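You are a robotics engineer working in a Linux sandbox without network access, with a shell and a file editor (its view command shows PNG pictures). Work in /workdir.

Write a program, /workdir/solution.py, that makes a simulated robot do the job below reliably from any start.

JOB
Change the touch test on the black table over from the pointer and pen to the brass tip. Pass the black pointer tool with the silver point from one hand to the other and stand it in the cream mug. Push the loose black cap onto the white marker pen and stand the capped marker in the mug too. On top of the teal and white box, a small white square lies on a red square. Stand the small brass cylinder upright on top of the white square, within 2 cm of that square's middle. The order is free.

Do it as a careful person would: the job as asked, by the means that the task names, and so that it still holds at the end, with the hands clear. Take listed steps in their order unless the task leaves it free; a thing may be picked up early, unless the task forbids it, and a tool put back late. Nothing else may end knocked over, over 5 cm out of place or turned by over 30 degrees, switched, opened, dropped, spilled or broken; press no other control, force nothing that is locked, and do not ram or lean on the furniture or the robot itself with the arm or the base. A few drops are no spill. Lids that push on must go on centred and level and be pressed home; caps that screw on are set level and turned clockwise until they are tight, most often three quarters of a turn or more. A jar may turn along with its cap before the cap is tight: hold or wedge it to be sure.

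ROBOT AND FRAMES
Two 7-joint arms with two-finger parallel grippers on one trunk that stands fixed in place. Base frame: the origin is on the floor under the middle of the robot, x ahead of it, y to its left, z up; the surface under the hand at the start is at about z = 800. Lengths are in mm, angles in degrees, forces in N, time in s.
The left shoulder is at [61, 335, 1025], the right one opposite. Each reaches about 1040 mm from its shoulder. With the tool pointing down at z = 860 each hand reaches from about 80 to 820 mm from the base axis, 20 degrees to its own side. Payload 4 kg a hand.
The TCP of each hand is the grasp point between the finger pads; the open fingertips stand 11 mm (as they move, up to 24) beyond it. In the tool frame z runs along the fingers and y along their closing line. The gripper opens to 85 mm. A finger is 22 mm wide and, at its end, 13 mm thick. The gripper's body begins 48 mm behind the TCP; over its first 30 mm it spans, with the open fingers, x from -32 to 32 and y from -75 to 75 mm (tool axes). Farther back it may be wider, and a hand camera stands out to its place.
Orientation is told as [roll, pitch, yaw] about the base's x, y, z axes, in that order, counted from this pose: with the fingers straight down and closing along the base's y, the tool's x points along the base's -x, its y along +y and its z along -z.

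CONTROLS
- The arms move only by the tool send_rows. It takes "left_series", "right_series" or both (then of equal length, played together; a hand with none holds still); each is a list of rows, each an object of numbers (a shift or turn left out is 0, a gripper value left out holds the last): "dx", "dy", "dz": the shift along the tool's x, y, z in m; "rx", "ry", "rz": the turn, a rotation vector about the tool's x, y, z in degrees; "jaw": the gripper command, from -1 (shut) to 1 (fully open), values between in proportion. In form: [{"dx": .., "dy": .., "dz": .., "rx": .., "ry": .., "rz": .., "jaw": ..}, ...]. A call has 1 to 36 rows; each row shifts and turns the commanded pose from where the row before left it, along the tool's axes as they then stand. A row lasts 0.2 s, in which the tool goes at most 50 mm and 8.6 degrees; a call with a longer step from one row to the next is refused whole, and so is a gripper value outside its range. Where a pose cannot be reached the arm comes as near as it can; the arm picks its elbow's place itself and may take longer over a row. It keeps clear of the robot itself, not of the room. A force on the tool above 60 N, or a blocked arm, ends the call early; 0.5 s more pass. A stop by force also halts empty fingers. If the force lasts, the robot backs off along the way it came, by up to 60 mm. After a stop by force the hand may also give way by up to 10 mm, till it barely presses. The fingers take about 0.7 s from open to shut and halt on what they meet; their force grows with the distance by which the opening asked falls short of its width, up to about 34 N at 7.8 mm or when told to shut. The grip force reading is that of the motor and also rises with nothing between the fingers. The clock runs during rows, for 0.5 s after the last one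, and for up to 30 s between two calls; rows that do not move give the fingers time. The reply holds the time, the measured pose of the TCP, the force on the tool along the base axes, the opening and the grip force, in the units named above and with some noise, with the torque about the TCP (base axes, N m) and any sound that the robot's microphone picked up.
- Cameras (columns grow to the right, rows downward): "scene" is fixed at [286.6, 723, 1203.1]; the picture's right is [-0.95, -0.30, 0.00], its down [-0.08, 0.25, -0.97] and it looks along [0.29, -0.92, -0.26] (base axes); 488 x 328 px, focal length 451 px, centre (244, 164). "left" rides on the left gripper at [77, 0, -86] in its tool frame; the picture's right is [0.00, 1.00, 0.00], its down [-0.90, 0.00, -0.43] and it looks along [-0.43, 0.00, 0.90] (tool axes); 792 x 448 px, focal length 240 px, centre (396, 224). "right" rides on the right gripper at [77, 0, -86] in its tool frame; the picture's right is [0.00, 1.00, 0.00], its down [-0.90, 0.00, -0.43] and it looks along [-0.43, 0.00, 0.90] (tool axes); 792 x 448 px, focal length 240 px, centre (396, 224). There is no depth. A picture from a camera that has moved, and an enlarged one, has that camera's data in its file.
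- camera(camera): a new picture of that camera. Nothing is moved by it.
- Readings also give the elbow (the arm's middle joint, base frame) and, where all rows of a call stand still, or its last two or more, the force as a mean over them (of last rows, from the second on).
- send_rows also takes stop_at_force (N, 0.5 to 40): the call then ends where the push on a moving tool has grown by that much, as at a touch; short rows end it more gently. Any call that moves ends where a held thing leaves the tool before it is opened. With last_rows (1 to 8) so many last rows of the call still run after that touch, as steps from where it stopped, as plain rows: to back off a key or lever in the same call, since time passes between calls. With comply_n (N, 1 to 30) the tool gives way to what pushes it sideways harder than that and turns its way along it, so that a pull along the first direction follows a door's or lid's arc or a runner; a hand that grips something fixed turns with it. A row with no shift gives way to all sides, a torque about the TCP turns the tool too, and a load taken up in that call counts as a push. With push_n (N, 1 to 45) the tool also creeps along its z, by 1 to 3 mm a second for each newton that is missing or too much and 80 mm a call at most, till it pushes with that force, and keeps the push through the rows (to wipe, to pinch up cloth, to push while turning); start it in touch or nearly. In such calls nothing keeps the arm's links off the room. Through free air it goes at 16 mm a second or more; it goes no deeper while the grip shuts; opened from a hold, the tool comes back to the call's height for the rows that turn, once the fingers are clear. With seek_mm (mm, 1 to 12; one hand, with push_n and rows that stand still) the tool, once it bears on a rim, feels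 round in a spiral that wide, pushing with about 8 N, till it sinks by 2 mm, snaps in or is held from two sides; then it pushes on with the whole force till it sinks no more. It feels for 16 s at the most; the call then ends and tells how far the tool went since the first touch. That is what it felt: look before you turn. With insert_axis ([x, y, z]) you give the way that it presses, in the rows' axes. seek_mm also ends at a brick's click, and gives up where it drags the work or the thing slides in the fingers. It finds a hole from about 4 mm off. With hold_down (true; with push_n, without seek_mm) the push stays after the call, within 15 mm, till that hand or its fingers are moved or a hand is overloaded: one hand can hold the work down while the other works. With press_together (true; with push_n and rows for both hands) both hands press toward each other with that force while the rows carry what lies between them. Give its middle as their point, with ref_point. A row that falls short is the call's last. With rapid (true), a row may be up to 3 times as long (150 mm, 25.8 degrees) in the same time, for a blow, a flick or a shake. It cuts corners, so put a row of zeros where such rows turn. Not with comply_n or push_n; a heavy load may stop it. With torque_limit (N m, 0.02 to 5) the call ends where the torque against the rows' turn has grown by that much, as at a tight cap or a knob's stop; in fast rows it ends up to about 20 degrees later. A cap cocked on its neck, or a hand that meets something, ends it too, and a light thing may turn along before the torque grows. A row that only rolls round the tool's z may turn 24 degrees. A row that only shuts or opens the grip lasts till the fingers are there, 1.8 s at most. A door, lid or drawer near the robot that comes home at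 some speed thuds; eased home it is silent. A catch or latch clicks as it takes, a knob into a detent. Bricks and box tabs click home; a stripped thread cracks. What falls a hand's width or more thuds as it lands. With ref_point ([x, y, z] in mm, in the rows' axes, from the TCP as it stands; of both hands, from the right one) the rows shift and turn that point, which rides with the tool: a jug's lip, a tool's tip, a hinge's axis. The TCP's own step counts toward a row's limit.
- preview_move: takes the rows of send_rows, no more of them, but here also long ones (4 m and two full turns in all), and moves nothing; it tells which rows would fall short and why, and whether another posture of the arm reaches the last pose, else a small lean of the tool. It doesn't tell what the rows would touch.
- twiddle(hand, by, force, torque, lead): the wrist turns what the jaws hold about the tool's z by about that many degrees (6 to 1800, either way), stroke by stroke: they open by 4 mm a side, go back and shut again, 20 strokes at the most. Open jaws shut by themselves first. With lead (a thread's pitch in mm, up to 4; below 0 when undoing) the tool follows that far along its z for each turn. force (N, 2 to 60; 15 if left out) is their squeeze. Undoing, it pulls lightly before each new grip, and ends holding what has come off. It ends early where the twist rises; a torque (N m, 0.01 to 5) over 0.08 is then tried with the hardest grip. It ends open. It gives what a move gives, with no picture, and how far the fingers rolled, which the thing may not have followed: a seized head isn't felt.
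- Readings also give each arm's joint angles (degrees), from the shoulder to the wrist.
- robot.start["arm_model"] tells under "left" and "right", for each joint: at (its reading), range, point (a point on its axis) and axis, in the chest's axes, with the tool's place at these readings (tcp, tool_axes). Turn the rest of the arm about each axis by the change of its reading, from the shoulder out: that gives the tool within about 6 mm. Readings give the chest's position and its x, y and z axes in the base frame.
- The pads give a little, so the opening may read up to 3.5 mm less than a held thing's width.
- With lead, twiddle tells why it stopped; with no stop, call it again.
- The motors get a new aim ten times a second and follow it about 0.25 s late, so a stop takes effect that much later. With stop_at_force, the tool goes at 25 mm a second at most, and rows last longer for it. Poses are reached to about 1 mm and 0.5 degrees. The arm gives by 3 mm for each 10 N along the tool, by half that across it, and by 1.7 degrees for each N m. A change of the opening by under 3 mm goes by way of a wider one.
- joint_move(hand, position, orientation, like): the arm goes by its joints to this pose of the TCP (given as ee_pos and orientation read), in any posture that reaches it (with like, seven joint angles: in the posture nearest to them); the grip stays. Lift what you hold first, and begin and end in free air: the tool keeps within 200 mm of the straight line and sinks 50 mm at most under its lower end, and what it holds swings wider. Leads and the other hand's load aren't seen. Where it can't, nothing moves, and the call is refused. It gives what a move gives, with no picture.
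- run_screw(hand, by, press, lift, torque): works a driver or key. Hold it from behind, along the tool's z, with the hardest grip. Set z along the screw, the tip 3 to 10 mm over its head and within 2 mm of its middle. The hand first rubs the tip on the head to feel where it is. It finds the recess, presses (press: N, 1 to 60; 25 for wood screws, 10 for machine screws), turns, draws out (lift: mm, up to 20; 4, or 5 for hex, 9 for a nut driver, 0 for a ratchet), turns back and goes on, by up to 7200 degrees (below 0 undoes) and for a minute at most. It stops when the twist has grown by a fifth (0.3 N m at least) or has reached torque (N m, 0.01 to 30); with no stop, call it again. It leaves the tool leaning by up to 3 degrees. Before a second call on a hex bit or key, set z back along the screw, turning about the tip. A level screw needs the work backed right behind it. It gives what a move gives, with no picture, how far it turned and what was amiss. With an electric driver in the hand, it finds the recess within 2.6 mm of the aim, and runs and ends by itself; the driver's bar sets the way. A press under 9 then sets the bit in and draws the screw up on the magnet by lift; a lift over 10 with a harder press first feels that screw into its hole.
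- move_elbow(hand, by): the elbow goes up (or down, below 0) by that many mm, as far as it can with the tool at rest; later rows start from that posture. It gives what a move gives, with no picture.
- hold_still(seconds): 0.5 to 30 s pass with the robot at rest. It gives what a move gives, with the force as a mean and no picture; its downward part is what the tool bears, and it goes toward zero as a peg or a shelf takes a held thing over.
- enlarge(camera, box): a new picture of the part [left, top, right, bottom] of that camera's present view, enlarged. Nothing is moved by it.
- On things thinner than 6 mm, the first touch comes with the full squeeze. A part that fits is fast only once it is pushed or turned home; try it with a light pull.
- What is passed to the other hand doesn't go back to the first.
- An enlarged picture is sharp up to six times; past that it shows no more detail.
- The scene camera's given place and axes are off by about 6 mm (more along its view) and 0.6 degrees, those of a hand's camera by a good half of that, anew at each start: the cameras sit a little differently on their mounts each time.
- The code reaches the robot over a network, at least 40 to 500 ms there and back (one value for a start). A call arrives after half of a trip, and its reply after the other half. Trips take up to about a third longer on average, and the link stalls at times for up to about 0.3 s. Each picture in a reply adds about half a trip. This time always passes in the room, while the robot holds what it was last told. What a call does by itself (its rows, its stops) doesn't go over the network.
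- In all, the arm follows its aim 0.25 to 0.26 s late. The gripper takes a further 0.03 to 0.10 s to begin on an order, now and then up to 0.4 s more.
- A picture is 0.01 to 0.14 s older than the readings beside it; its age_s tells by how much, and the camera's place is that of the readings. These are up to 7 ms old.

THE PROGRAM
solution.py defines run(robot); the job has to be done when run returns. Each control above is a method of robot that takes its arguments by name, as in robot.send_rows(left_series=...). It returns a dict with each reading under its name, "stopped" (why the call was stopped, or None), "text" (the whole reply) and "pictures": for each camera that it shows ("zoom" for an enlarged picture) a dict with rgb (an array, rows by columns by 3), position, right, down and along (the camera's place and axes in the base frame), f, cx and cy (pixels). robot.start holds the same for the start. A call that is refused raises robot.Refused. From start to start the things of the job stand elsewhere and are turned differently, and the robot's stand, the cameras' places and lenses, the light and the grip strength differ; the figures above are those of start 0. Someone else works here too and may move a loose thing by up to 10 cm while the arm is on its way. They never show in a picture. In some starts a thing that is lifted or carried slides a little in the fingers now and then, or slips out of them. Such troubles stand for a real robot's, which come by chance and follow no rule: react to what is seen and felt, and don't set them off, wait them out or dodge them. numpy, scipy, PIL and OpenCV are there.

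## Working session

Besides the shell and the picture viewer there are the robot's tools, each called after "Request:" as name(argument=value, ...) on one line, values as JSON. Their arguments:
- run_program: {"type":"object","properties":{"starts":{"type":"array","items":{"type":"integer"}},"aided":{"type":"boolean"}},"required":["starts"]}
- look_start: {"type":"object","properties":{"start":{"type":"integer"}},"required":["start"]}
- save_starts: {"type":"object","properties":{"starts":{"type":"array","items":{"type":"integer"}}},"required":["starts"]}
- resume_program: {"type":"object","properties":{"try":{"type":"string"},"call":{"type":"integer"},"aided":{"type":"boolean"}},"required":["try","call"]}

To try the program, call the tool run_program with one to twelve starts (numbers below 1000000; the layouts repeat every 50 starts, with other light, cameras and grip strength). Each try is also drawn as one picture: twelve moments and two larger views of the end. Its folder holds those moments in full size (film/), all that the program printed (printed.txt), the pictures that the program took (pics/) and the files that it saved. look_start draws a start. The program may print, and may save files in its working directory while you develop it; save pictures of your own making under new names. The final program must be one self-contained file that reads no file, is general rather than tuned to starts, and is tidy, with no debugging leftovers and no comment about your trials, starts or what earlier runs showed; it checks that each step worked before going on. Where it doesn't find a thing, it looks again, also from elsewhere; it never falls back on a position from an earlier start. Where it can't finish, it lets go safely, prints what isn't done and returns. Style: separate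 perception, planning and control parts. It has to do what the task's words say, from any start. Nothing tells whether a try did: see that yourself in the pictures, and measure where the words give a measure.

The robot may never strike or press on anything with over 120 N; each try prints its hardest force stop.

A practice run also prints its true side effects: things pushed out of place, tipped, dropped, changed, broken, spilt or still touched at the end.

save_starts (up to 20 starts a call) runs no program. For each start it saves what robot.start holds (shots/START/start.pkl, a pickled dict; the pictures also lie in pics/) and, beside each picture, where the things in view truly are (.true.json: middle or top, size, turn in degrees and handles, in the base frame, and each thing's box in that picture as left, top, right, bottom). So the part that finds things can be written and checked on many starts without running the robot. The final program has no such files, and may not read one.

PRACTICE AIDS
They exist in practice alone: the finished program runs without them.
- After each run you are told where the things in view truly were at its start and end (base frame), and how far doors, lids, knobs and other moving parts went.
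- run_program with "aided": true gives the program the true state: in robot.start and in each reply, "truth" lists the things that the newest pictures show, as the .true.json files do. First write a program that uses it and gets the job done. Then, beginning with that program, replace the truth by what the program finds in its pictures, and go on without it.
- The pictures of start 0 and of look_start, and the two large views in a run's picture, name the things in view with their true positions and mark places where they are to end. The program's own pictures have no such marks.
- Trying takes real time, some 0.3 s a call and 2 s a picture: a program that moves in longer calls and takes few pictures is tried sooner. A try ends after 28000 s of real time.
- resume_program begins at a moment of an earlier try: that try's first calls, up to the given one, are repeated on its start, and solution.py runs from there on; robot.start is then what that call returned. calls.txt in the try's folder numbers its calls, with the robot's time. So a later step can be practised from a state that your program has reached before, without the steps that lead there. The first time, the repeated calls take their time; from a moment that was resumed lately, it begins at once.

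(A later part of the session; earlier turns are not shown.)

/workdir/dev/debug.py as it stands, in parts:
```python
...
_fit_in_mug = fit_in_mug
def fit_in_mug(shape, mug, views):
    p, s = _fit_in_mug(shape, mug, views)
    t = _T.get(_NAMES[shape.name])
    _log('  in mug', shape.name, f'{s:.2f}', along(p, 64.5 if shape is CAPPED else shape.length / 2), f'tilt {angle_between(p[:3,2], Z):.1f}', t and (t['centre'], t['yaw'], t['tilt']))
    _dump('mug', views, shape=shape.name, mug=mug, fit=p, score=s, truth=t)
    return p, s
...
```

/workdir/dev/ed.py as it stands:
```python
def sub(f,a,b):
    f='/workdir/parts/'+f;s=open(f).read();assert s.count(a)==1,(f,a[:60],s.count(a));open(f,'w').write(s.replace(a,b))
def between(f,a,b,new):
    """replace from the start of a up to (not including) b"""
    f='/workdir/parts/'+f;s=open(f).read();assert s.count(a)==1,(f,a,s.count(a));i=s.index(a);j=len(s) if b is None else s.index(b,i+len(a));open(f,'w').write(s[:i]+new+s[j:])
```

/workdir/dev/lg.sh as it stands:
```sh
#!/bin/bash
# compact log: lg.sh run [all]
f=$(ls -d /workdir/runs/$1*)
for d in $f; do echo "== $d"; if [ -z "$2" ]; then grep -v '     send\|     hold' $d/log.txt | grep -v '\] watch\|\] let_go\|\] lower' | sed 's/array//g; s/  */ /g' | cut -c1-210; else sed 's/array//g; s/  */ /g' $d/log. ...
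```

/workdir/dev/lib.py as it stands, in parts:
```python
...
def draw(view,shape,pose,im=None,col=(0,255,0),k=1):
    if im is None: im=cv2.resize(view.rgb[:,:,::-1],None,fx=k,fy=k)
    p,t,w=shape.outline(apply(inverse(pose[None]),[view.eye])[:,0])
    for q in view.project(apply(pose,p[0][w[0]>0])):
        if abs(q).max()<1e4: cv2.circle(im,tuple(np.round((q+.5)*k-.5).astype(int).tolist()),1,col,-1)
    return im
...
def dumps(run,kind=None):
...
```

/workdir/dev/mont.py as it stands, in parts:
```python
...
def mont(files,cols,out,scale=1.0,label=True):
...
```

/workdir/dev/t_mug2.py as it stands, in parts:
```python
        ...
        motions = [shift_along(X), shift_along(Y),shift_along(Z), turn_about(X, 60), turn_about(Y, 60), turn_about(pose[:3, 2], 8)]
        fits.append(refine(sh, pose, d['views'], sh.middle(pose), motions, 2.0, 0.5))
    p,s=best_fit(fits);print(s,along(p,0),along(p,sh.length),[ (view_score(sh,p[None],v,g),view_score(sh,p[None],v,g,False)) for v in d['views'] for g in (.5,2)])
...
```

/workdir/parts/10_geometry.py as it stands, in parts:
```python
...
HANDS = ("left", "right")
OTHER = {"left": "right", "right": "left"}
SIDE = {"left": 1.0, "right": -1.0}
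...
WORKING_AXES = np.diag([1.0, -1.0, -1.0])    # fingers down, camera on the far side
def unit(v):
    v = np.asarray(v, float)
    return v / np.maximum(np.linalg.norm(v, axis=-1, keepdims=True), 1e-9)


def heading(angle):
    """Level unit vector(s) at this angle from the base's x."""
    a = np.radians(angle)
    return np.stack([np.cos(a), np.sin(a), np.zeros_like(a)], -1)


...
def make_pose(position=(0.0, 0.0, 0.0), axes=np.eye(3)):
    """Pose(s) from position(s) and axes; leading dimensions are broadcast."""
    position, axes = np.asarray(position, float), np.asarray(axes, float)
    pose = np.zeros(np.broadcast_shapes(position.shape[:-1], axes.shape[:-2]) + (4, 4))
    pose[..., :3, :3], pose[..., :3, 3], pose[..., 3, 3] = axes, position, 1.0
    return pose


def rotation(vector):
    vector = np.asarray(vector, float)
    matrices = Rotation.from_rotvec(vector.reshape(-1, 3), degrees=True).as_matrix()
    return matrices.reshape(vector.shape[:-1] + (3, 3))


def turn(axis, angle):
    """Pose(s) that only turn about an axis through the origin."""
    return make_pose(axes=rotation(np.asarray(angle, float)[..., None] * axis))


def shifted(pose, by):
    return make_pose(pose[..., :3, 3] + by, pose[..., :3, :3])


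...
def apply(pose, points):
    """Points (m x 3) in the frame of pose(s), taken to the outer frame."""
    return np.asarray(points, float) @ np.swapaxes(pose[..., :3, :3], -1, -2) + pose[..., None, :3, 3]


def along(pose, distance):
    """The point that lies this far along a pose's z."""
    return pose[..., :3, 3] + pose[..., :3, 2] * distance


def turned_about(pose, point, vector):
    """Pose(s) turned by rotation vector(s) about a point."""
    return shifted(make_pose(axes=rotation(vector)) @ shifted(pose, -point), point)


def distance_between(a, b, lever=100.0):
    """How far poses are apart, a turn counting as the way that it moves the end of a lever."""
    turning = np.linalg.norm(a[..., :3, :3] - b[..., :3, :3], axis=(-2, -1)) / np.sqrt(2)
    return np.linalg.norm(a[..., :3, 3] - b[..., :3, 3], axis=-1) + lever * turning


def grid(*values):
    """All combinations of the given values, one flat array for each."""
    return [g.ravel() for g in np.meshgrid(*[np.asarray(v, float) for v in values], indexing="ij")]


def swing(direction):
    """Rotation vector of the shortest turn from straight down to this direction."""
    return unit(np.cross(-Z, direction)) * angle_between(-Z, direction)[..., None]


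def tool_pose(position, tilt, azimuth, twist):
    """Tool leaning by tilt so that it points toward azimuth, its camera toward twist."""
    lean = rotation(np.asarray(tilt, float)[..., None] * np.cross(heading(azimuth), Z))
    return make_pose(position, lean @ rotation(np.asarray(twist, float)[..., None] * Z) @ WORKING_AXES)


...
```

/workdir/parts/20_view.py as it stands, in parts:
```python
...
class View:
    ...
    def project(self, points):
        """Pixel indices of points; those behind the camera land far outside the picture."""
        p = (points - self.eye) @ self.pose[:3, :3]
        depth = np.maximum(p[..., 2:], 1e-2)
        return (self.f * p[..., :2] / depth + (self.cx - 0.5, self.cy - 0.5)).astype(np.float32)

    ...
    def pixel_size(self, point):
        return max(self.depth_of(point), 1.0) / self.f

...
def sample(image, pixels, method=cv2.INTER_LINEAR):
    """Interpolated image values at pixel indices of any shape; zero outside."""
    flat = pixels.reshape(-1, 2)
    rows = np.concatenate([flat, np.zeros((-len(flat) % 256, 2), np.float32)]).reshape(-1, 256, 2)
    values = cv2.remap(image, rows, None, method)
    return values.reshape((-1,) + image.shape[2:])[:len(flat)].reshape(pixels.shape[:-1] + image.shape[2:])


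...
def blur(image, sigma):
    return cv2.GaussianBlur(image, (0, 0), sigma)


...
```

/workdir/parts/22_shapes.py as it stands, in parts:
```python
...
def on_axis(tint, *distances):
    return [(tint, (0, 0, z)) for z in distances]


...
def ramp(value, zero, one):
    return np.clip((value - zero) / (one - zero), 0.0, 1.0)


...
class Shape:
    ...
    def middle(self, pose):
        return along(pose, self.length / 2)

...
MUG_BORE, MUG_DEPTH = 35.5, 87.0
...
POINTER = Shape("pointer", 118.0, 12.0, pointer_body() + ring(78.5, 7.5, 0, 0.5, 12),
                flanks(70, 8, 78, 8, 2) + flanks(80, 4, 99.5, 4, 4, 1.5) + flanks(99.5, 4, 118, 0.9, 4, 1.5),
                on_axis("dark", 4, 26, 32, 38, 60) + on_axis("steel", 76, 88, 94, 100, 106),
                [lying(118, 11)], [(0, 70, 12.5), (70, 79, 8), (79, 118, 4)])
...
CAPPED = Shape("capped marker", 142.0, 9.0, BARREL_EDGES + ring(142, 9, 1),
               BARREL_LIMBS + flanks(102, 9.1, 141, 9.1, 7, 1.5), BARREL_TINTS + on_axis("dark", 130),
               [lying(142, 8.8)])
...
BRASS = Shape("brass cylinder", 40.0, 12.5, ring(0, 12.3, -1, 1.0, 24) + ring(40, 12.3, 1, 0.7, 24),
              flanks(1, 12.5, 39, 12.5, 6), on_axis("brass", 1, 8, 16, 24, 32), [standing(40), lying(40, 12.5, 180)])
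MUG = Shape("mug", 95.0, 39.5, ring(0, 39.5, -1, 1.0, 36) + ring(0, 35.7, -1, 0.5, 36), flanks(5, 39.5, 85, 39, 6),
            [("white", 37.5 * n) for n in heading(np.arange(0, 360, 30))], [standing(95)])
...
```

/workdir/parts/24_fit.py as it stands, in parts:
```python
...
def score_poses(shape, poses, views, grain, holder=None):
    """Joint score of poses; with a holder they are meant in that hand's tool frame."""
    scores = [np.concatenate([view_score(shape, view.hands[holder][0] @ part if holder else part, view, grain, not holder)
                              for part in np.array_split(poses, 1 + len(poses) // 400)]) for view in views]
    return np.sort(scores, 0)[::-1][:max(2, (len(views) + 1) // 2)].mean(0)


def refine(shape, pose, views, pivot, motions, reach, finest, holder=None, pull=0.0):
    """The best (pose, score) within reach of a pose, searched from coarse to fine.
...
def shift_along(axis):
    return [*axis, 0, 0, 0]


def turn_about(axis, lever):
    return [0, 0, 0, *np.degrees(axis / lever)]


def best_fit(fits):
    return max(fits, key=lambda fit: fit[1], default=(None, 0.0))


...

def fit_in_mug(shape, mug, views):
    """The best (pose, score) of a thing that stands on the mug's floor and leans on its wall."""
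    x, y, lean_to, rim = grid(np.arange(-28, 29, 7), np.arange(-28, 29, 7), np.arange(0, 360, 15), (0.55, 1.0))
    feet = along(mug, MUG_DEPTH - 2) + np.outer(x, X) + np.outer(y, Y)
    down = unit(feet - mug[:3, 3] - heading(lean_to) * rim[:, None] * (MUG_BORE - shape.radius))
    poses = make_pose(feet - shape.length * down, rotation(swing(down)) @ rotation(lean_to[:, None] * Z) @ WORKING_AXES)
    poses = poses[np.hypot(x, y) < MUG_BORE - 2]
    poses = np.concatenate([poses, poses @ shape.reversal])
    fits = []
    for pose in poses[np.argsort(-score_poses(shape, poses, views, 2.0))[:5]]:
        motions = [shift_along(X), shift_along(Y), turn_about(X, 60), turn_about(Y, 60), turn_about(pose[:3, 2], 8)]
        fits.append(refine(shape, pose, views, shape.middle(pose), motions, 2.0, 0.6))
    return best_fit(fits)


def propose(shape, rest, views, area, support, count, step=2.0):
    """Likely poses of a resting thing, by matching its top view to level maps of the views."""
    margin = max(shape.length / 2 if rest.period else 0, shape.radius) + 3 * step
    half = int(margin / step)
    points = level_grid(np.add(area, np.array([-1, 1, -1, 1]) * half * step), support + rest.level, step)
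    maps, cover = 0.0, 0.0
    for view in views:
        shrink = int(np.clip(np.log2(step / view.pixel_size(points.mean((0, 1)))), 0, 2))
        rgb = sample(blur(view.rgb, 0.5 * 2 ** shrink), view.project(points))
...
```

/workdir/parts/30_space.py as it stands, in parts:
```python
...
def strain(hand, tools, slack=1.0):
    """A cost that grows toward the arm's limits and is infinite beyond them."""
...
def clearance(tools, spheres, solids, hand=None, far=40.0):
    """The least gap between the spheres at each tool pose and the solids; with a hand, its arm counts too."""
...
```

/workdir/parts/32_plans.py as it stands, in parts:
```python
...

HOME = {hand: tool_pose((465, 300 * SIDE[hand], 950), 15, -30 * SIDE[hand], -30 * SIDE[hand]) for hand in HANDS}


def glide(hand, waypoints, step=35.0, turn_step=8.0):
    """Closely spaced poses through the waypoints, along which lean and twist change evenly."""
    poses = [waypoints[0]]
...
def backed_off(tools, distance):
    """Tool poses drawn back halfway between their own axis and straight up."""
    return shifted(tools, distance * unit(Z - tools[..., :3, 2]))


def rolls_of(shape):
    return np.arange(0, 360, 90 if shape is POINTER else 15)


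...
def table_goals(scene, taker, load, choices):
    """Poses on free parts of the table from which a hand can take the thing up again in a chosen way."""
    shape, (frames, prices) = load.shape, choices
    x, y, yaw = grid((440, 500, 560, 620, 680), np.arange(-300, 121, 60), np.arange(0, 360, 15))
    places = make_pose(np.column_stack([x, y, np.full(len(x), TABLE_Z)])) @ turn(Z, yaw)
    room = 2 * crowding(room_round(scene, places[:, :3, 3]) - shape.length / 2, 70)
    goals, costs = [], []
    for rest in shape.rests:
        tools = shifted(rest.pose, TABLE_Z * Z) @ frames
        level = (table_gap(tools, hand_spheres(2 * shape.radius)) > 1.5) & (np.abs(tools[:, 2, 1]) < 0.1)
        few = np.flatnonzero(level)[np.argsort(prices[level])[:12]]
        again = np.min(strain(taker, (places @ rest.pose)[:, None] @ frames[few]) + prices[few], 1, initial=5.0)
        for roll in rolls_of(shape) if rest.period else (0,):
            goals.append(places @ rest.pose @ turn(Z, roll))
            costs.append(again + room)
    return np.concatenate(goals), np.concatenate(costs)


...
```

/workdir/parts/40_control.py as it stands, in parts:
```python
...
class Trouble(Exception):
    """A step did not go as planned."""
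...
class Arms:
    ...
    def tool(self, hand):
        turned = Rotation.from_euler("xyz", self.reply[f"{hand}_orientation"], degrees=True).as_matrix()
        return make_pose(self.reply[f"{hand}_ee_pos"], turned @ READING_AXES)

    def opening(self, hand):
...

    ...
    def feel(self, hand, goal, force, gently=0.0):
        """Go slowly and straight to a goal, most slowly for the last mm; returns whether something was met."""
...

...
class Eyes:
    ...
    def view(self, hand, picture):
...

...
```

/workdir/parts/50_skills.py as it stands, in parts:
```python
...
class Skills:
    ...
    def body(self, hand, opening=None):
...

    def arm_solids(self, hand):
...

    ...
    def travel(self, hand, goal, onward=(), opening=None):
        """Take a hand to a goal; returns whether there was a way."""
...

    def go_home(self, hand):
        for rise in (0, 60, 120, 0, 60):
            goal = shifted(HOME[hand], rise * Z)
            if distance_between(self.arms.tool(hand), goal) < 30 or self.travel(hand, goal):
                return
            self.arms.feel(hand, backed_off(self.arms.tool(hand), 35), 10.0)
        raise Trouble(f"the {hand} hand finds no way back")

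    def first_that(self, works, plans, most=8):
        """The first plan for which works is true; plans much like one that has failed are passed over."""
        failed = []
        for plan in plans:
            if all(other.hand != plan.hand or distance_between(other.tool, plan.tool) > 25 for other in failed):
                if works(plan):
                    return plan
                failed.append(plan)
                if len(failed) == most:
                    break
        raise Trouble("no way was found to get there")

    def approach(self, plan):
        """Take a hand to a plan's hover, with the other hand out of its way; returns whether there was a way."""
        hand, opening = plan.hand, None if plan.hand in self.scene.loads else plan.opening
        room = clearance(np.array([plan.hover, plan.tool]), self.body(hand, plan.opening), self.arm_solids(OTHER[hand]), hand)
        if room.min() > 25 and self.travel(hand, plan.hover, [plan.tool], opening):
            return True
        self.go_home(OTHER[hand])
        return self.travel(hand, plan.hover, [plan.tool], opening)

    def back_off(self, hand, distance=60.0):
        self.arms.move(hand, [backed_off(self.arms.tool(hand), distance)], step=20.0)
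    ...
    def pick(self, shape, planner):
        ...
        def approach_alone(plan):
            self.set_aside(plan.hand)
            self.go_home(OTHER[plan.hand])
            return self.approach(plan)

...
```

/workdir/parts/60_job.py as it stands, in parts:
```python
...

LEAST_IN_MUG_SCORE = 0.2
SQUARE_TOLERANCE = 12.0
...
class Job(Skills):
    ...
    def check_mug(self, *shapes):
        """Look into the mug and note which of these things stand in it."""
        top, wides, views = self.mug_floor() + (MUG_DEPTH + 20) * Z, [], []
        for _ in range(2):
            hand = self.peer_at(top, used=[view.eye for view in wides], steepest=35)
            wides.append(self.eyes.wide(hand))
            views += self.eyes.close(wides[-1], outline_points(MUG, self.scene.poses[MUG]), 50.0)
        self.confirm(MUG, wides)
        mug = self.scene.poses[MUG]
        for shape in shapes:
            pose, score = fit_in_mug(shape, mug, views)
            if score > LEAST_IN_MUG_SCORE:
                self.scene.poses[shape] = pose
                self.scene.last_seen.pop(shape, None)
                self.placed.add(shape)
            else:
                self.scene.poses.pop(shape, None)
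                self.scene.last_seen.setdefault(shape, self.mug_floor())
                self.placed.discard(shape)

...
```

View /workdir/dev/m1.png

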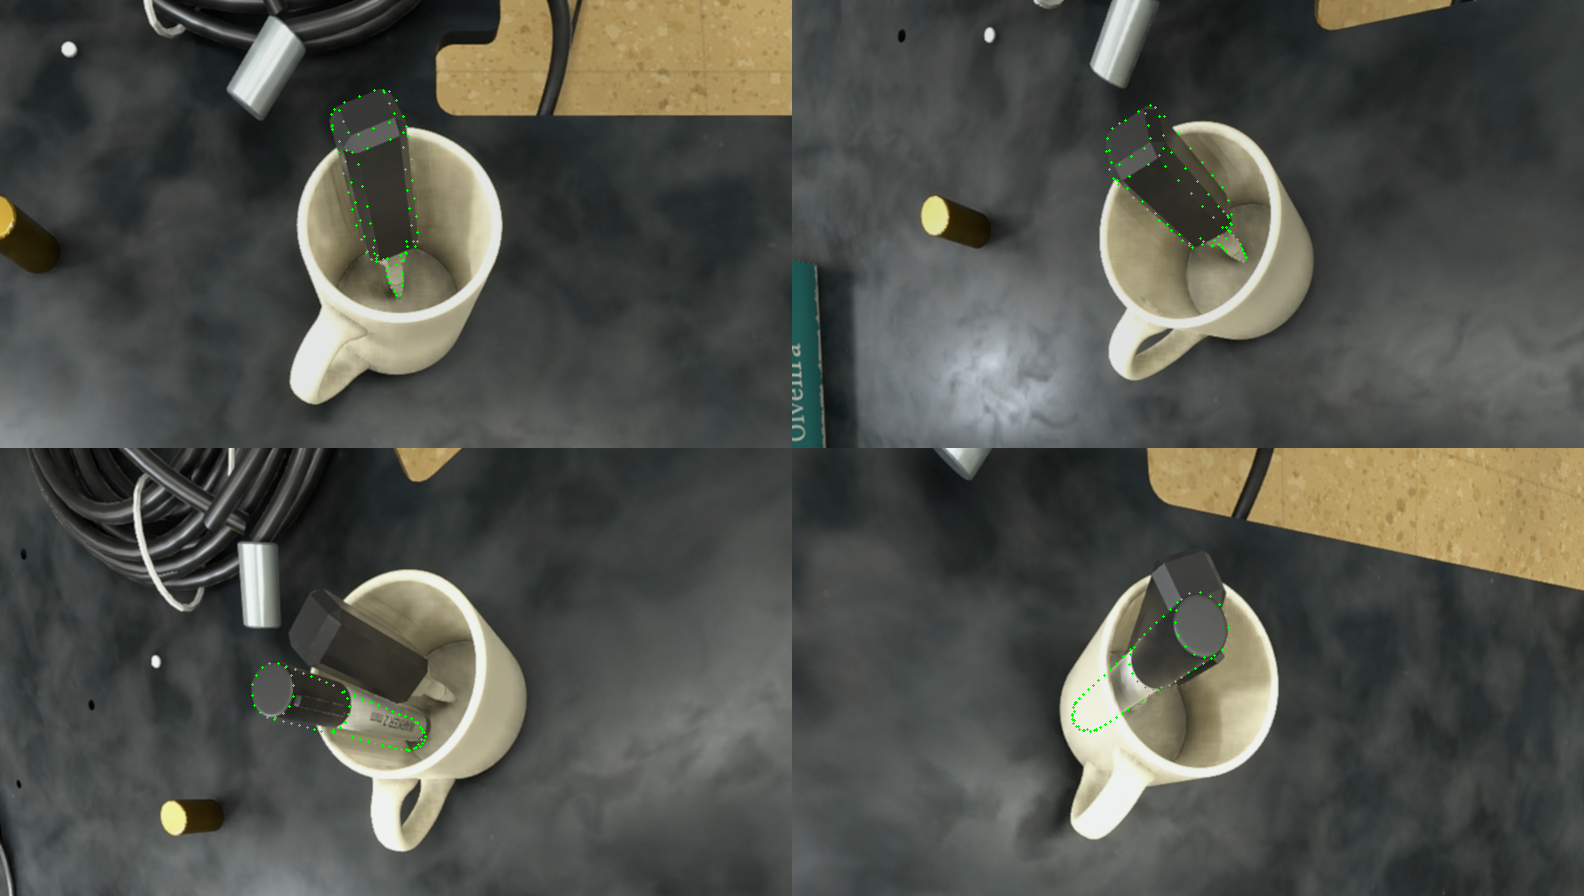

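```bash
cd /workdir/dev; cat > e1.py <<'E'
from ed import *
between('24_fit.py','def fit_in_mug(','def propose(','''def silhouette(view, points):
    mask = np.zeros(view.rgb.shape[:2], np.float32)
    return cv2.fillConvexPoly(mask, cv2.convexHull(view.project(points).round().astype(np.int32)), 1.0)


def darkness_on_mug(shape, poses, mug, view, known):
    """How far the dark parts of a shape at each pose cover the pale mug, and its white parts do not."""
    circle = heading(np.arange(0, 360, 10))
    whole = silhouette(view, np.vstack([along(mug, z) + (MUG.radius - 1) * circle for z in (0, MUG.length)]))
    mouth = silhouette(view, mug[:3, 3] + MUG_BORE * circle)
    grey = view.rgb.mean(-1, dtype=np.float32)
    pale = ramp(grey / np.percentile(grey[whole > 0], 75), 0.4, 0.55).astype(np.float32)
    for other, pose in known:
        whole *= 1 - silhouette(view, apply(pose, other.points))
    maps = {"dark": (1 - pale) * whole - pale, "white": pale - 1}
    score = 0.0
    for name in maps.keys() & shape.tints.keys():
        spots = apply(poses, shape.tints[name])
        pixels = view.project(spots)
        seen = np.maximum(spots[..., 2] > mug[2, 3], sample(mouth, pixels))
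        score = score + np.mean(seen * sample(blur(maps[name], 4 / view.pixel_size(mug[:3, 3])), pixels), -1)
    return score


def fit_in_mug(shape, mug, views, known):
    """The best (pose, score) of a thing that stands on the mug's floor, beside the known (shape, pose) pairs."""
    x, y, lean_to, rim = grid(np.arange(-30, 31, 5), np.arange(-30, 31, 5), np.arange(0, 360, 10), (0.4, 0.7, 1.0))
    feet = along(mug, MUG_DEPTH) + np.outer(x, X) + np.outer(y, Y)
    down = unit(feet - mug[:3, 3] - heading(lean_to) * rim[:, None] * (MUG_BORE - shape.radius))
    poses = make_pose(feet - shape.length * down, rotation(swing(down)) @ rotation(lean_to[:, None] * Z) @ WORKING_AXES)
    poses = poses[np.hypot(x, y) < MUG_BORE - 2]
    poses = np.concatenate([poses, poses @ shape.reversal])
    poses = poses[np.argsort(-sum(darkness_on_mug(shape, poses, mug, view, known) for view in views))[:500]]
    poses = np.concatenate([poses @ turn(Z, roll) for roll in ((0, 30, 60) if shape is POINTER else (0,))])
    fits = []
    for pose in poses[np.argsort(-score_poses(shape, poses, views, 1.0))[:8]]:
        motions = [shift_along(X), shift_along(Y), turn_about(X, 60), turn_about(Y, 60), turn_about(pose[:3, 2], 8)]
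        fits.append(refine(shape, pose, views, shape.middle(pose), motions, 1.6, 0.8))
    return best_fit(fits)


''')
sub('22_shapes.py','BARREL_TINTS + on_axis("dark", 130)','BARREL_TINTS + on_axis("dark", 106, 120, 130, 138)')
E
python3 e1.py; cat > t_mug.py <<'E'
from lib import *
ims=[]
for r in sys.argv[1:]:
  known=[]
  for d in dumps(r,'mug'):
    known=[]
    for sh in (POINTER,CAPPED):
        t=time.time();p,s=fit_in_mug(sh,d['mug'],d['views'],known);known=[(sh,p)]
        print(r,d['n'],d['shape'].name,'/',sh.name,round(s,2),'err',np.linalg.norm(along(p,64.5 if sh is CAPPED else 59)-d['truth']['centre']).round(1) if sh is d['shape'] and d['truth'] else '',round(time.time()-t,1),[round(float(darkness_on_mug(sh,p[None],d['mug'],v,[] if sh is POINTER else k0)[0]),2) for v in d['views']])
        k0=known
        if sh is POINTER: cur=[draw(v,sh,p) for v in d['views']]
        else: cur=[draw(v,sh,p,im,(0,0,255)) for v,im in zip(d['views'],cur)]
    ims+=cur
mont(ims,2 if len(ims)<7 else 4,'/workdir/dev/m1.png',.7 if len(ims)<7 else .5)
E
python3 t_mug.py 010_start13
```

```text
010_start13 71 pointer / pointer 0.26 err 7.7 2.7 [0.9, 0.84]
010_start13 71 pointer / capped marker 0.09 err  2.1 [-0.79, -0.33]
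010_start13 154 capped marker / pointer 0.21 err  2.0 [0.94, 0.59]
010_start13 154 capped marker / capped marker 0.18 err 1.5 2.3 [-0.14, -0.43]
010_start13 162 capped marker / pointer 0.22 err  1.9 [0.72, 0.79]
010_start13 162 capped marker / capped marker 0.21 err 2.6 1.9 [-0.29, -0.24]
```

View /workdir/dev/m1.png

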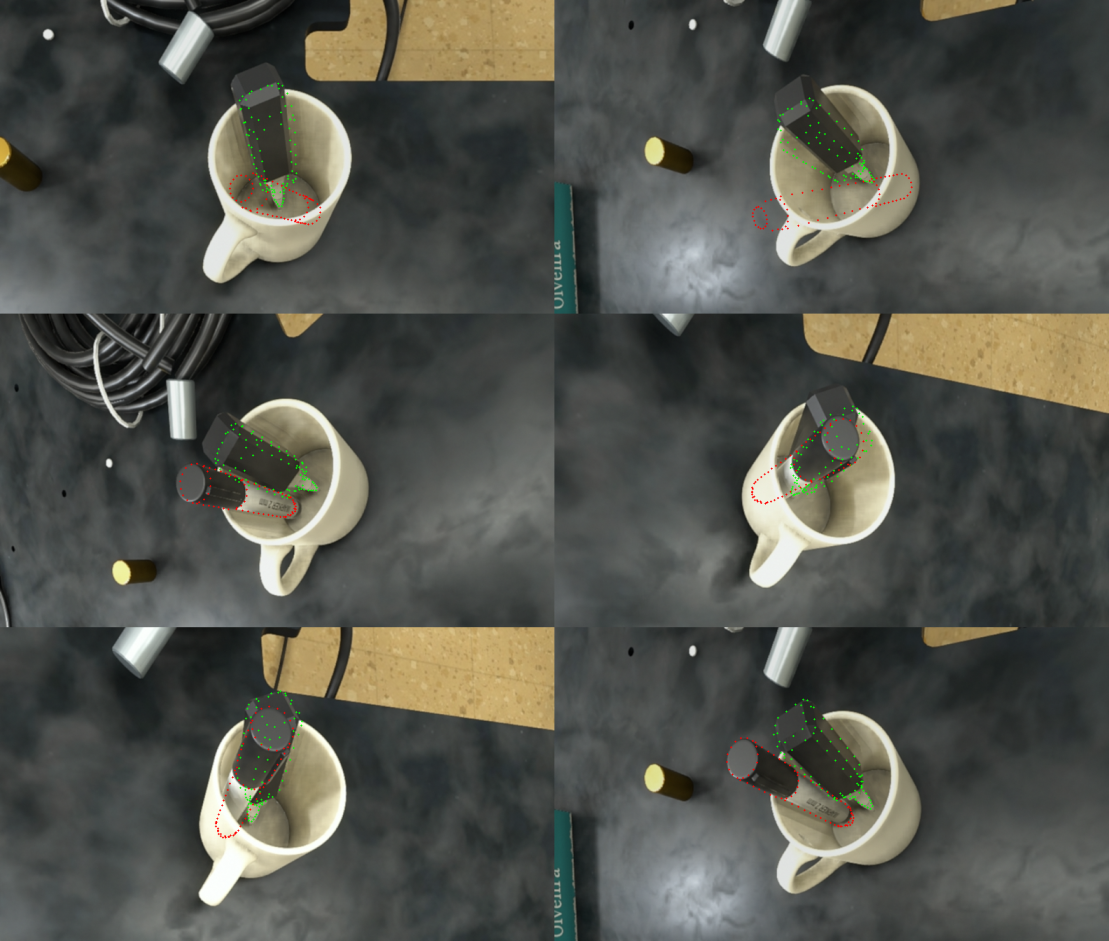

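```bash
cd /workdir/dev; cat > e1.py <<'E'
from ed import *
sub('24_fit.py','maps = {"dark": (1 - pale) * whole - pale, "white": pale - 1}','maps = {"dark": (1 - pale) * (0.6 + 0.4 * whole) - pale, "white": pale - 1}')
sub('24_fit.py','for view in views))[:500]]','for view in views))[:1000]]')
sub('24_fit.py','motions, 1.6, 0.8))','motions, 2.0, 0.5))')
sub('24_fit.py','views, 1.0))[:8]]','views, 1.0))[:6]]')
sub('24_fit.py','4 / view.pixel_size(mug','3 / view.pixel_size(mug')
E
python3 e1.py; python3 t_mug.py 010_start13 009_start11
```

```text
010_start13 71 pointer / pointer 0.37 err 0.9 3.5 [0.86, 0.81]
010_start13 71 pointer / capped marker 0.11 err  2.7 [-0.87, 0.4]
010_start13 154 capped marker / pointer 0.23 err  3.2 [0.9, 0.82]
010_start13 154 capped marker / capped marker 0.26 err 0.7 2.4 [-0.04, -0.03]
010_start13 162 capped marker / pointer 0.29 err  3.4 [0.76, 0.87]
010_start13 162 capped marker / capped marker 0.25 err 0.9 2.8 [0.16, -0.13]
009_start11 59 pointer / pointer 0.23 err 12.3 1.7 [0.62]
009_start11 59 pointer / capped marker 0.21 err  1.3 [-0.16]
009_start11 564 capped marker / pointer 0.27 err  1.9 [0.33]
009_start11 564 capped marker / capped marker 0.35 err 0.7 1.1 [-0.32]
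```

```bash
cd /workdir; dev/lg.sh 010_start16 all | sed -n '90,200p' | grep -v 'plan' | head -40;  dev/lg.sh 010_start16 all | grep -n -A12 'stow_marker' | head -40; cat runs/010_start16/calls.txt | tail -12 | cut -c1-150
```

```text
[40 103s c95] TROUBLE in bring_over no way was found to get there
[40 103s c95] stow_marker 
[40 103s c95] lay_down left left
[40 103s c95] TROUBLE in lay_down no way was found to get there
[40 103s c95] stow_marker 
[40 103s c95] lay_down left left
[40 103s c95] TROUBLE in lay_down no way was found to get there
[40 103s c95] stow_marker 
[40 103s c95] lay_down left left
[40 103s c95] TROUBLE in lay_down no way was found to get there
[40 103s c95] stow_marker 
[40 103s c95] lay_down left left
[40 103s c96] TROUBLE in lay_down no way was found to get there
[40 103s c96] stow_marker 
[40 103s c96] lay_down left left
[40 103s c96] TROUBLE in lay_down no way was found to get there
[40 103s c96] set_brass 
[40 103s c96] lay_down left left
[40 103s c96] TROUBLE in lay_down no way was found to get there
[40 103s c96] set_brass 
[40 103s c96] lay_down left left
[40 103s c96] TROUBLE in lay_down no way was found to get there
[40 103s c96] set_brass 
[40 103s c96] lay_down left left
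[40 103s c96] TROUBLE in lay_down no way was found to get there
[40 103s c96] set_brass 
[40 103s c96] lay_down left left
[40 103s c96] TROUBLE in lay_down no way was found to get there
[40 103s c96] set_brass 
[40 103s c96] lay_down left left
[40 103s c96] TROUBLE in lay_down no way was found to get there
[40 103s c96] stow_pointer 
[40 103s c97] bring_over left mug
[40 103s c104] TROUBLE in bring_over no way was found to get there
[40 103s c104] stow_pointer 
[40 103s c104] bring_over left mug
[40 103s c110] TROUBLE in bring_over no way was found to get there
[40 103s c110] stow_pointer 
[40 103s c110] bring_over left mug
[40 103s c117] TROUBLE in bring_over no way was found to get there
95:[40 103s c95] stow_marker 
96-[40 103s c95] lay_down left left
97-[40 103s c95] TROUBLE in lay_down no way was found to get there
98:[40 103s c95] stow_marker 
99-[40 103s c95] lay_down left left
100-[40 103s c95] TROUBLE in lay_down no way was found to get there
101:[40 103s c95] stow_marker 
102-[40 103s c95] lay_down left left
103-[40 103s c95] TROUBLE in lay_down no way was found to get there
104:[40 103s c95] stow_marker 
105-[40 103s c95] lay_down left left
106-[40 103s c96] TROUBLE in lay_down no way was found to get there
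107:[40 103s c96] stow_marker 
108-[40 103s c96] lay_down left left
109-[40 103s c96] TROUBLE in lay_down no way was found to get there
110-[40 103s c96] set_brass 
111-[40 103s c96] lay_down left left
112-[40 103s c96] TROUBLE in lay_down no way was found to get there
113-[40 103s c96] set_brass 
114-[40 103s c96] lay_down left left
115-[40 103s c96] TROUBLE in lay_down no way was found to get there
116-[40 103s c96] set_brass 
117-[40 103s c96] lay_down left left
118-[40 103s c96] TROUBLE in lay_down no way was found to get there
119-[40 103s c96] set_brass 
--
180:[40 103s c132] stow_marker 
181-[40 103s c132] lay_down left left
182-[40 103s c132] TROUBLE in lay_down no way was found to get there
183:[40 103s c132] stow_marker 
184-[40 103s c132] lay_down left left
185-[40 103s c132] TROUBLE in lay_down no way was found to get there
186:[40 103s c132] stow_marker 
187-[40 103s c132] lay_down left left
188-[40 103s c132] TROUBLE in lay_down no way was found to get there
189:[40 103s c132] stow_marker 
190-[40 103s c132] lay_down left left
191-[40 103s c132] TROUBLE in lay_down no way was found to get there
192:[40 103s c132] stow_marker 
193-[40 103s c132] lay_down left left
34 87.2 s send_rows
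35 88.5 s send_rows
36 90.1 s send_rows
37 91.9 s send_rows
38 94.0 s send_rows
39 96.8 s preview_move
40 102.6 s send_rows
41 135.7 s send_rows
42 137.2 s send_rows
43 139.0 s send_rows
44 140.0 s preview_move
45 143.1 s send_rows
```

```bash
cd /workdir/dev; cat > e1.py <<'E'
from ed import *
sub('60_job.py','LEAST_IN_MUG_SCORE = 0.2','LEAST_IN_MUG_SCORE = 0.17')
sub('60_job.py','''            pose, score = fit_in_mug(shape, mug, views)
''','''            known = [(other, self.scene.poses[other]) for other in self.placed - {shape, BRASS}]
            pose, score = fit_in_mug(shape, mug, views, known)
''')
sub('32_plans.py','''for hand in HANDS}


def glide''','''for hand in HANDS}
ASIDE = {hand: tool_pose((350, 470 * SIDE[hand], 1020), 15, 10 * SIDE[hand], 0) for hand in HANDS}


def glide''')
sub('32_plans.py','''        for roll in rolls_of(shape) if rest.period else (0,):
            goals.append(places @ rest.pose @ turn(Z, roll))
            costs.append(again + room)
''','''        for roll, pitch in itertools.product(rolls_of(shape), (0, -18, 18)) if rest.period else [(0, 0)]:
            on_one_end = turned_about(rest.pose, along(rest.pose, shape.length * (pitch < 0)), -pitch * Y)
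            goals.append(places @ on_one_end @ turn(Z, roll))
            costs.append(again + room + abs(pitch) / 6)
''')
between('50_skills.py','    def go_home(','    def first_that(','''    def go_home(self, hand, home=HOME):
        for rise in (0, 60, 120, 0, 60):
            goal = shifted(home[hand], rise * Z)
            if distance_between(self.arms.tool(hand), goal) < 30 or self.travel(hand, goal):
                return
            self.arms.feel(hand, backed_off(self.arms.tool(hand), 35), 10.0)
        raise Trouble(f"the {hand} hand finds no way back")

    def room_for(self, plan, tool):
        """The gap between a hand at work on a plan and the other arm with its hand at tool."""
        other = OTHER[plan.hand]
        solids = arm_solids(other, tool, self.arms.opening(other), self.scene.loads.get(other))
        return clearance(np.array([plan.hover, plan.tool]), self.body(plan.hand, plan.opening), solids, plan.hand, 100.0).min()

    def make_way(self, plan):
        other = OTHER[plan.hand]
        self.go_home(other, HOME if self.room_for(plan, HOME[other]) > 70 else ASIDE)

''')
between('50_skills.py','''        room = clearance(np.array([plan.hover, plan.tool]), self.body(hand, plan.opening), self.arm_solids''','''        return self.travel(hand, plan.hover, [plan.tool], opening)

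''','''        if self.room_for(plan, self.arms.tool(OTHER[hand])) > 25 and self.travel(hand, plan.hover, [plan.tool], opening):
            return True
        self.make_way(plan)
''')
sub('50_skills.py','''            self.go_home(OTHER[plan.hand])
            return self.approach(plan)''','''            self.make_way(plan)
            return self.approach(plan)''')
E
python3 e1.py; sed -i 's/def fit_in_mug(shape, mug, views):/def fit_in_mug(shape, mug, views, known):/; s/_fit_in_mug(shape, mug, views)/_fit_in_mug(shape, mug, views, known)/' debug.py; python3 - <<'E'
exec(open('/workdir/dev/lib.py').read())
r=POINTER.rests[0].pose
for pitch in (-18,18):
    p=turned_about(r, along(r, 118 * (pitch < 0)), -pitch * Y);print(along(p,0),along(p,118))
for h in HANDS: print(strain(h,ASIDE[h]))
E
cd ..; dev/build.sh
```

```text
[-53.22   0.    47.46] [59.  0. 11.]
[-59.   0.  11.] [53.22  0.   47.46]
1.0353324419838936
1.0353324419838936
2074 solution.py
```

Request:
run_program(starts=[16,5,10,9], aided=true)

```text
start 16: the program ran to its end; ended at 355 s after 190 calls; force stops 0; side effects: none; picture: runs/011_start16/film.png
truly, at the start (base frame, mm): black pointer tool middle [594.0, -34.0, 811.0], turned 4.0 degrees; mug middle [580.0, -333.0, 847.0], turned 146.0 degrees; white marker pen middle [572.0, -136.0, 808.0], turned -2.0 degrees; brass test cylinder middle [440.0, -92.0, 820.0], turned 22.0 degrees; white square middle [640.0, 190.0, 894.0], turned 0.0 degrees; red test square middle [640.0, 190.0, 886.0], turned 0.0 degrees; teal and white box middle [653.0, 217.0, 840.0], turned -1.0 degrees; black marker cap middle [449.0, -180.0, 821.0], turned 0.0 degrees; camera lead middle [828.0, 189.0, 1028.0]; lamp head middle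 [648.0, 285.0, 1375.0], turned to 0.0 degrees (shut -25.0, open 25.0); lamp swivel foot middle [658.0, 428.0, 890.0], turned to 0.0 degrees (shut -60.0, open 60.0); lower lamp arm middle [598.0, 513.0, 1084.0], turned to 0.0 degrees (shut -20.0, open 20.0)
truly, at the end (base frame, mm): black pointer tool middle [589.0, -330.0, 865.0], turned -65.0 degrees; mug middle [580.0, -333.0, 847.0], turned 146.0 degrees; white marker pen middle [580.0, -352.0, 871.0], turned 24.0 degrees; brass test cylinder middle [642.0, 188.0, 917.0], turned 24.0 degrees; white square middle [640.0, 190.0, 894.0], turned 0.0 degrees; black marker cap middle [578.0, -353.0, 928.0], turned 15.0 degrees; red test square middle [640.0, 190.0, 886.0], turned 0.0 degrees; teal and white box middle [653.0, 217.0, 840.0], turned -1.0 degrees; lamp swivel foot middle [658.0, 428.0, 890.0], turned to 0.0 degrees (shut -60.0, open 60.0); lower lamp arm middle [598.0, 513.0, 1084.0], turned to 0.0 degrees (shut -20.0, open 20.0); camera lead middle [828.0, 189.0, 1028.0]
truly, parts that move: lamp head turns from -25 (shut) to 25 (open) degrees: 0 at the start, 0 to 0 on the way, 0 at the end; lamp swivel foot turns from -60 (shut) to 60 (open) degrees: 0 at the start, 0 to 0 on the way, 0 at the end; lower lamp arm turns from -20 (shut) to 20 (open) degrees: 0 at the start, 0 to 0 on the way, 0 at the end; upper lamp arm turns from -25 (shut) to 25 (open) degrees: 0 at the start, 0 to 0 on the way, 0 at the end
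Done.
placed 3 calls 190 cpu 82

start 5: the program ran to its end; ended at 1479 s after 966 calls; force stops 0; side effects: none; picture: runs/011_start5/film.png
truly, at the start (base frame, mm): black pointer tool middle [506.0, -45.0, 811.0], turned 74.0 degrees; mug middle [582.0, -223.0, 847.0], turned -94.0 degrees; white marker pen middle [572.0, -36.0, 808.0], turned -2.0 degrees; brass test cylinder middle [639.0, 58.0, 820.0], turned 85.0 degrees; white square middle [640.0, 290.0, 894.0], turned 0.0 degrees; black marker cap middle [449.0, -80.0, 821.0], turned 0.0 degrees; lamp head middle [648.0, 385.0, 1375.0], turned to 0.0 degrees (shut -25.0, open 25.0)
truly, at the end (base frame, mm): black pointer tool middle [568.0, -205.0, 859.0], turned -94.0 degrees; mug middle [580.0, -221.0, 847.0], turned -85.0 degrees; white marker pen middle [592.0, -209.0, 867.0], turned 52.0 degrees; brass test cylinder middle [641.0, 290.0, 917.0], turned 83.0 degrees; white square middle [640.0, 291.0, 894.0], turned 0.0 degrees; black marker cap middle [592.0, -236.0, 917.0], turned 3.0 degrees; red test square middle [640.0, 290.0, 886.0], turned 0.0 degrees; teal and white box middle [653.0, 317.0, 840.0], turned -1.0 degrees; camera lead middle [828.0, 289.0, 1028.0]
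truly, parts that move: lamp head turns from -25 (shut) to 25 (open) degrees: 0 at the start, 0 to 0 on the way, 0 at the end; lamp swivel foot turns from -60 (shut) to 60 (open) degrees: 0 at the start, 0 to 0 on the way, 0 at the end; lower lamp arm turns from -20 (shut) to 20 (open) degrees: 0 at the start, 0 to 0 on the way, 0 at the end; upper lamp arm turns from -25 (shut) to 25 (open) degrees: 0 at the start, 0 to 0 on the way, 0 at the end; green start button slides from 0 (shut) to 4 (open) mm: -0 at the start, -0 to -0 on the way, -0 at the end; black stop button slides from 0 (shut) to 4 (open) mm: -0 at the start, -0 to -0 on the way, -0 at the end; white reset button slides from 0 (shut) to 4 (open) mm: -0 at the start, -0 to -0 on the way, -0 at the end; blue camera button slides from 0 (shut) to 4 (open) mm: -0 at the start, -0 to -0 on the way, -0 at the end
Trouble: the pointer is no longer where it was
Trouble: the pointer was not found
Trouble: the pointer was not found
Trouble: the pointer was not found
Trouble: the pointer was not found
Trouble: the pointer was not found
Trouble: the pointer was not found
Trouble: the pointer was not found
Trouble: the pointer was not found
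Trouble: the pointer was not found
Trouble: the pointer was not found
Trouble: the pointer was not found
Trouble: the pointer was not found
Trouble: the pointer was not found
Not done: the pointer is not passed over and standing in the mug
placed 2 calls 966 cpu 349

start 10: the program ran to its end; ended at 399 s after 218 calls; force stops 0; side effects: none; picture: runs/011_start10/film.png
truly, at the start (base frame, mm): black pointer tool middle [865.0, 68.0, 811.0], turned 106.0 degrees; mug middle [683.0, -194.0, 847.0], turned -110.0 degrees; white marker pen middle [572.0, -36.0, 808.0], turned -2.0 degrees; brass test cylinder middle [445.0, 84.0, 820.0], turned 179.0 degrees; white square middle [640.0, 290.0, 894.0], turned 0.0 degrees; black marker cap middle [449.0, -80.0, 821.0], turned 0.0 degrees; red test square middle [640.0, 290.0, 886.0], turned 0.0 degrees; lamp head middle [648.0, 385.0, 1375.0], turned to 0.0 degrees (shut -25.0, open 25.0)
truly, at the end (base frame, mm): black pointer tool middle [678.0, -183.0, 863.0], turned -10.0 degrees; mug middle [683.0, -194.0, 847.0], turned -110.0 degrees; white marker pen middle [689.0, -154.0, 872.0], turned 18.0 degrees; brass test cylinder middle [640.0, 289.0, 917.0], turned -130.0 degrees; white square middle [640.0, 290.0, 894.0], turned 0.0 degrees; red test square middle [640.0, 290.0, 886.0], turned 0.0 degrees; teal and white box middle [653.0, 317.0, 840.0], turned -1.0 degrees; black marker cap middle [688.0, -145.0, 928.0], turned -30.0 degrees; lamp swivel foot middle [658.0, 528.0, 890.0], turned to 0.0 degrees (shut -60.0, open 60.0); lower lamp arm middle [598.0, 613.0, 1084.0], turned to 0.0 degrees (shut -20.0, open 20.0); camera lead middle [828.0, 289.0, 1028.0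]
truly, parts that move: lamp head turns from -25 (shut) to 25 (open) degrees: 0 at the start, 0 to 0 on the way, 0 at the end; lamp swivel foot turns from -60 (shut) to 60 (open) degrees: 0 at the start, 0 to 0 on the way, 0 at the end; lower lamp arm turns from -20 (shut) to 20 (open) degrees: 0 at the start, 0 to 0 on the way, 0 at the end; upper lamp arm turns from -25 (shut) to 25 (open) degrees: 0 at the start, 0 to 0 on the way, 0 at the end
Trouble: the left hand did not get through: stopped in row 5 (left hand): the held thing left the tool; the commanded pose is now the measured one
Trouble: the left hand did not get through: stopped in row 10 (left hand): the held thing left the tool; the commanded pose is now the measured one
Done.
placed 3 calls 218 cpu 101

start 9: the program ran to its end; ended at 752 s after 425 calls; force stops 0; side effects: none; picture: runs/011_start9/film.png
truly, at the start (base frame, mm): black pointer tool middle [907.0, -27.0, 811.0], turned -103.0 degrees; mug middle [729.0, -199.0, 847.0], turned 116.0 degrees; white marker pen middle [572.0, -136.0, 808.0], turned -2.0 degrees; brass test cylinder middle [439.0, -52.0, 820.0], turned -87.0 degrees; white square middle [640.0, 190.0, 894.0], turned 0.0 degrees; black marker cap middle [449.0, -180.0, 821.0], turned 0.0 degrees; red test square middle [640.0, 190.0, 886.0], turned 0.0 degrees; teal and white box middle [653.0, 217.0, 840.0], turned -1.0 degrees; lamp head middle [648.0, 285.0, 1375.0], turned to 0.0 degrees (shut -25.0, open 25.0); camera lead middle [828.0, 189.0, 1028.0]; lower lamp arm middle [598.0, 513.0, 1084.0], turned to 0.0 degrees (shut -20.0, open 20.0); upper lamp arm middle [593.0, 519.0, 1245.0], turned to 0.0 degrees (shut -25.0,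 open 25.0); lamp swivel foot middle [658.0, 428.0, 890.0], turned to 0.0 degrees (shut -60.0, open 60.0)
truly, at the end (base frame, mm): black pointer tool middle [751.0, -219.0, 864.0], turned 129.0 degrees; mug middle [729.0, -199.0, 847.0], turned 116.0 degrees; white marker pen middle [724.0, -207.0, 871.0], turned 43.0 degrees; brass test cylinder middle [643.0, 188.0, 917.0], turned -88.0 degrees; white square middle [640.0, 190.0, 894.0], turned 0.0 degrees; red test square middle [640.0, 190.0, 886.0], turned 0.0 degrees; teal and white box middle [653.0, 217.0, 840.0], turned -1.0 degrees; lamp swivel foot middle [658.0, 428.0, 890.0], turned to 0.0 degrees (shut -60.0, open 60.0); black marker cap middle [723.0, -208.0, 928.0], turned 17.0 degrees; lower lamp arm middle [598.0, 513.0, 1084.0], turned to 0.0 degrees (shut -20.0, open 20.0); upper lamp arm middle [593.0, 519.0, 1245.0], turned to 0.0 degrees (shut -25.0, open 25.0); camera lead middle [828.0, 189.0, 1028.0]
truly, parts that move: lamp head turns from -25 (shut) to 25 (open) degrees: 0 at the start, 0 to 0 on the way, 0 at the end; lower lamp arm turns from -20 (shut) to 20 (open) degrees: 0 at the start, 0 to 0 on the way, 0 at the end; upper lamp arm turns from -25 (shut) to 25 (open) degrees: 0 at the start, 0 to 0 on the way, 0 at the end; lamp swivel foot turns from -60 (shut) to 60 (open) degrees: 0 at the start, 0 to 0 on the way, 0 at the end
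Trouble: the cap did not go on
Trouble: the cap did not go on
Trouble: the cap did not go on
Trouble: the cap did not go on
Trouble: the cap did not go on
Done.
placed 3 calls 425 cpu 103
```

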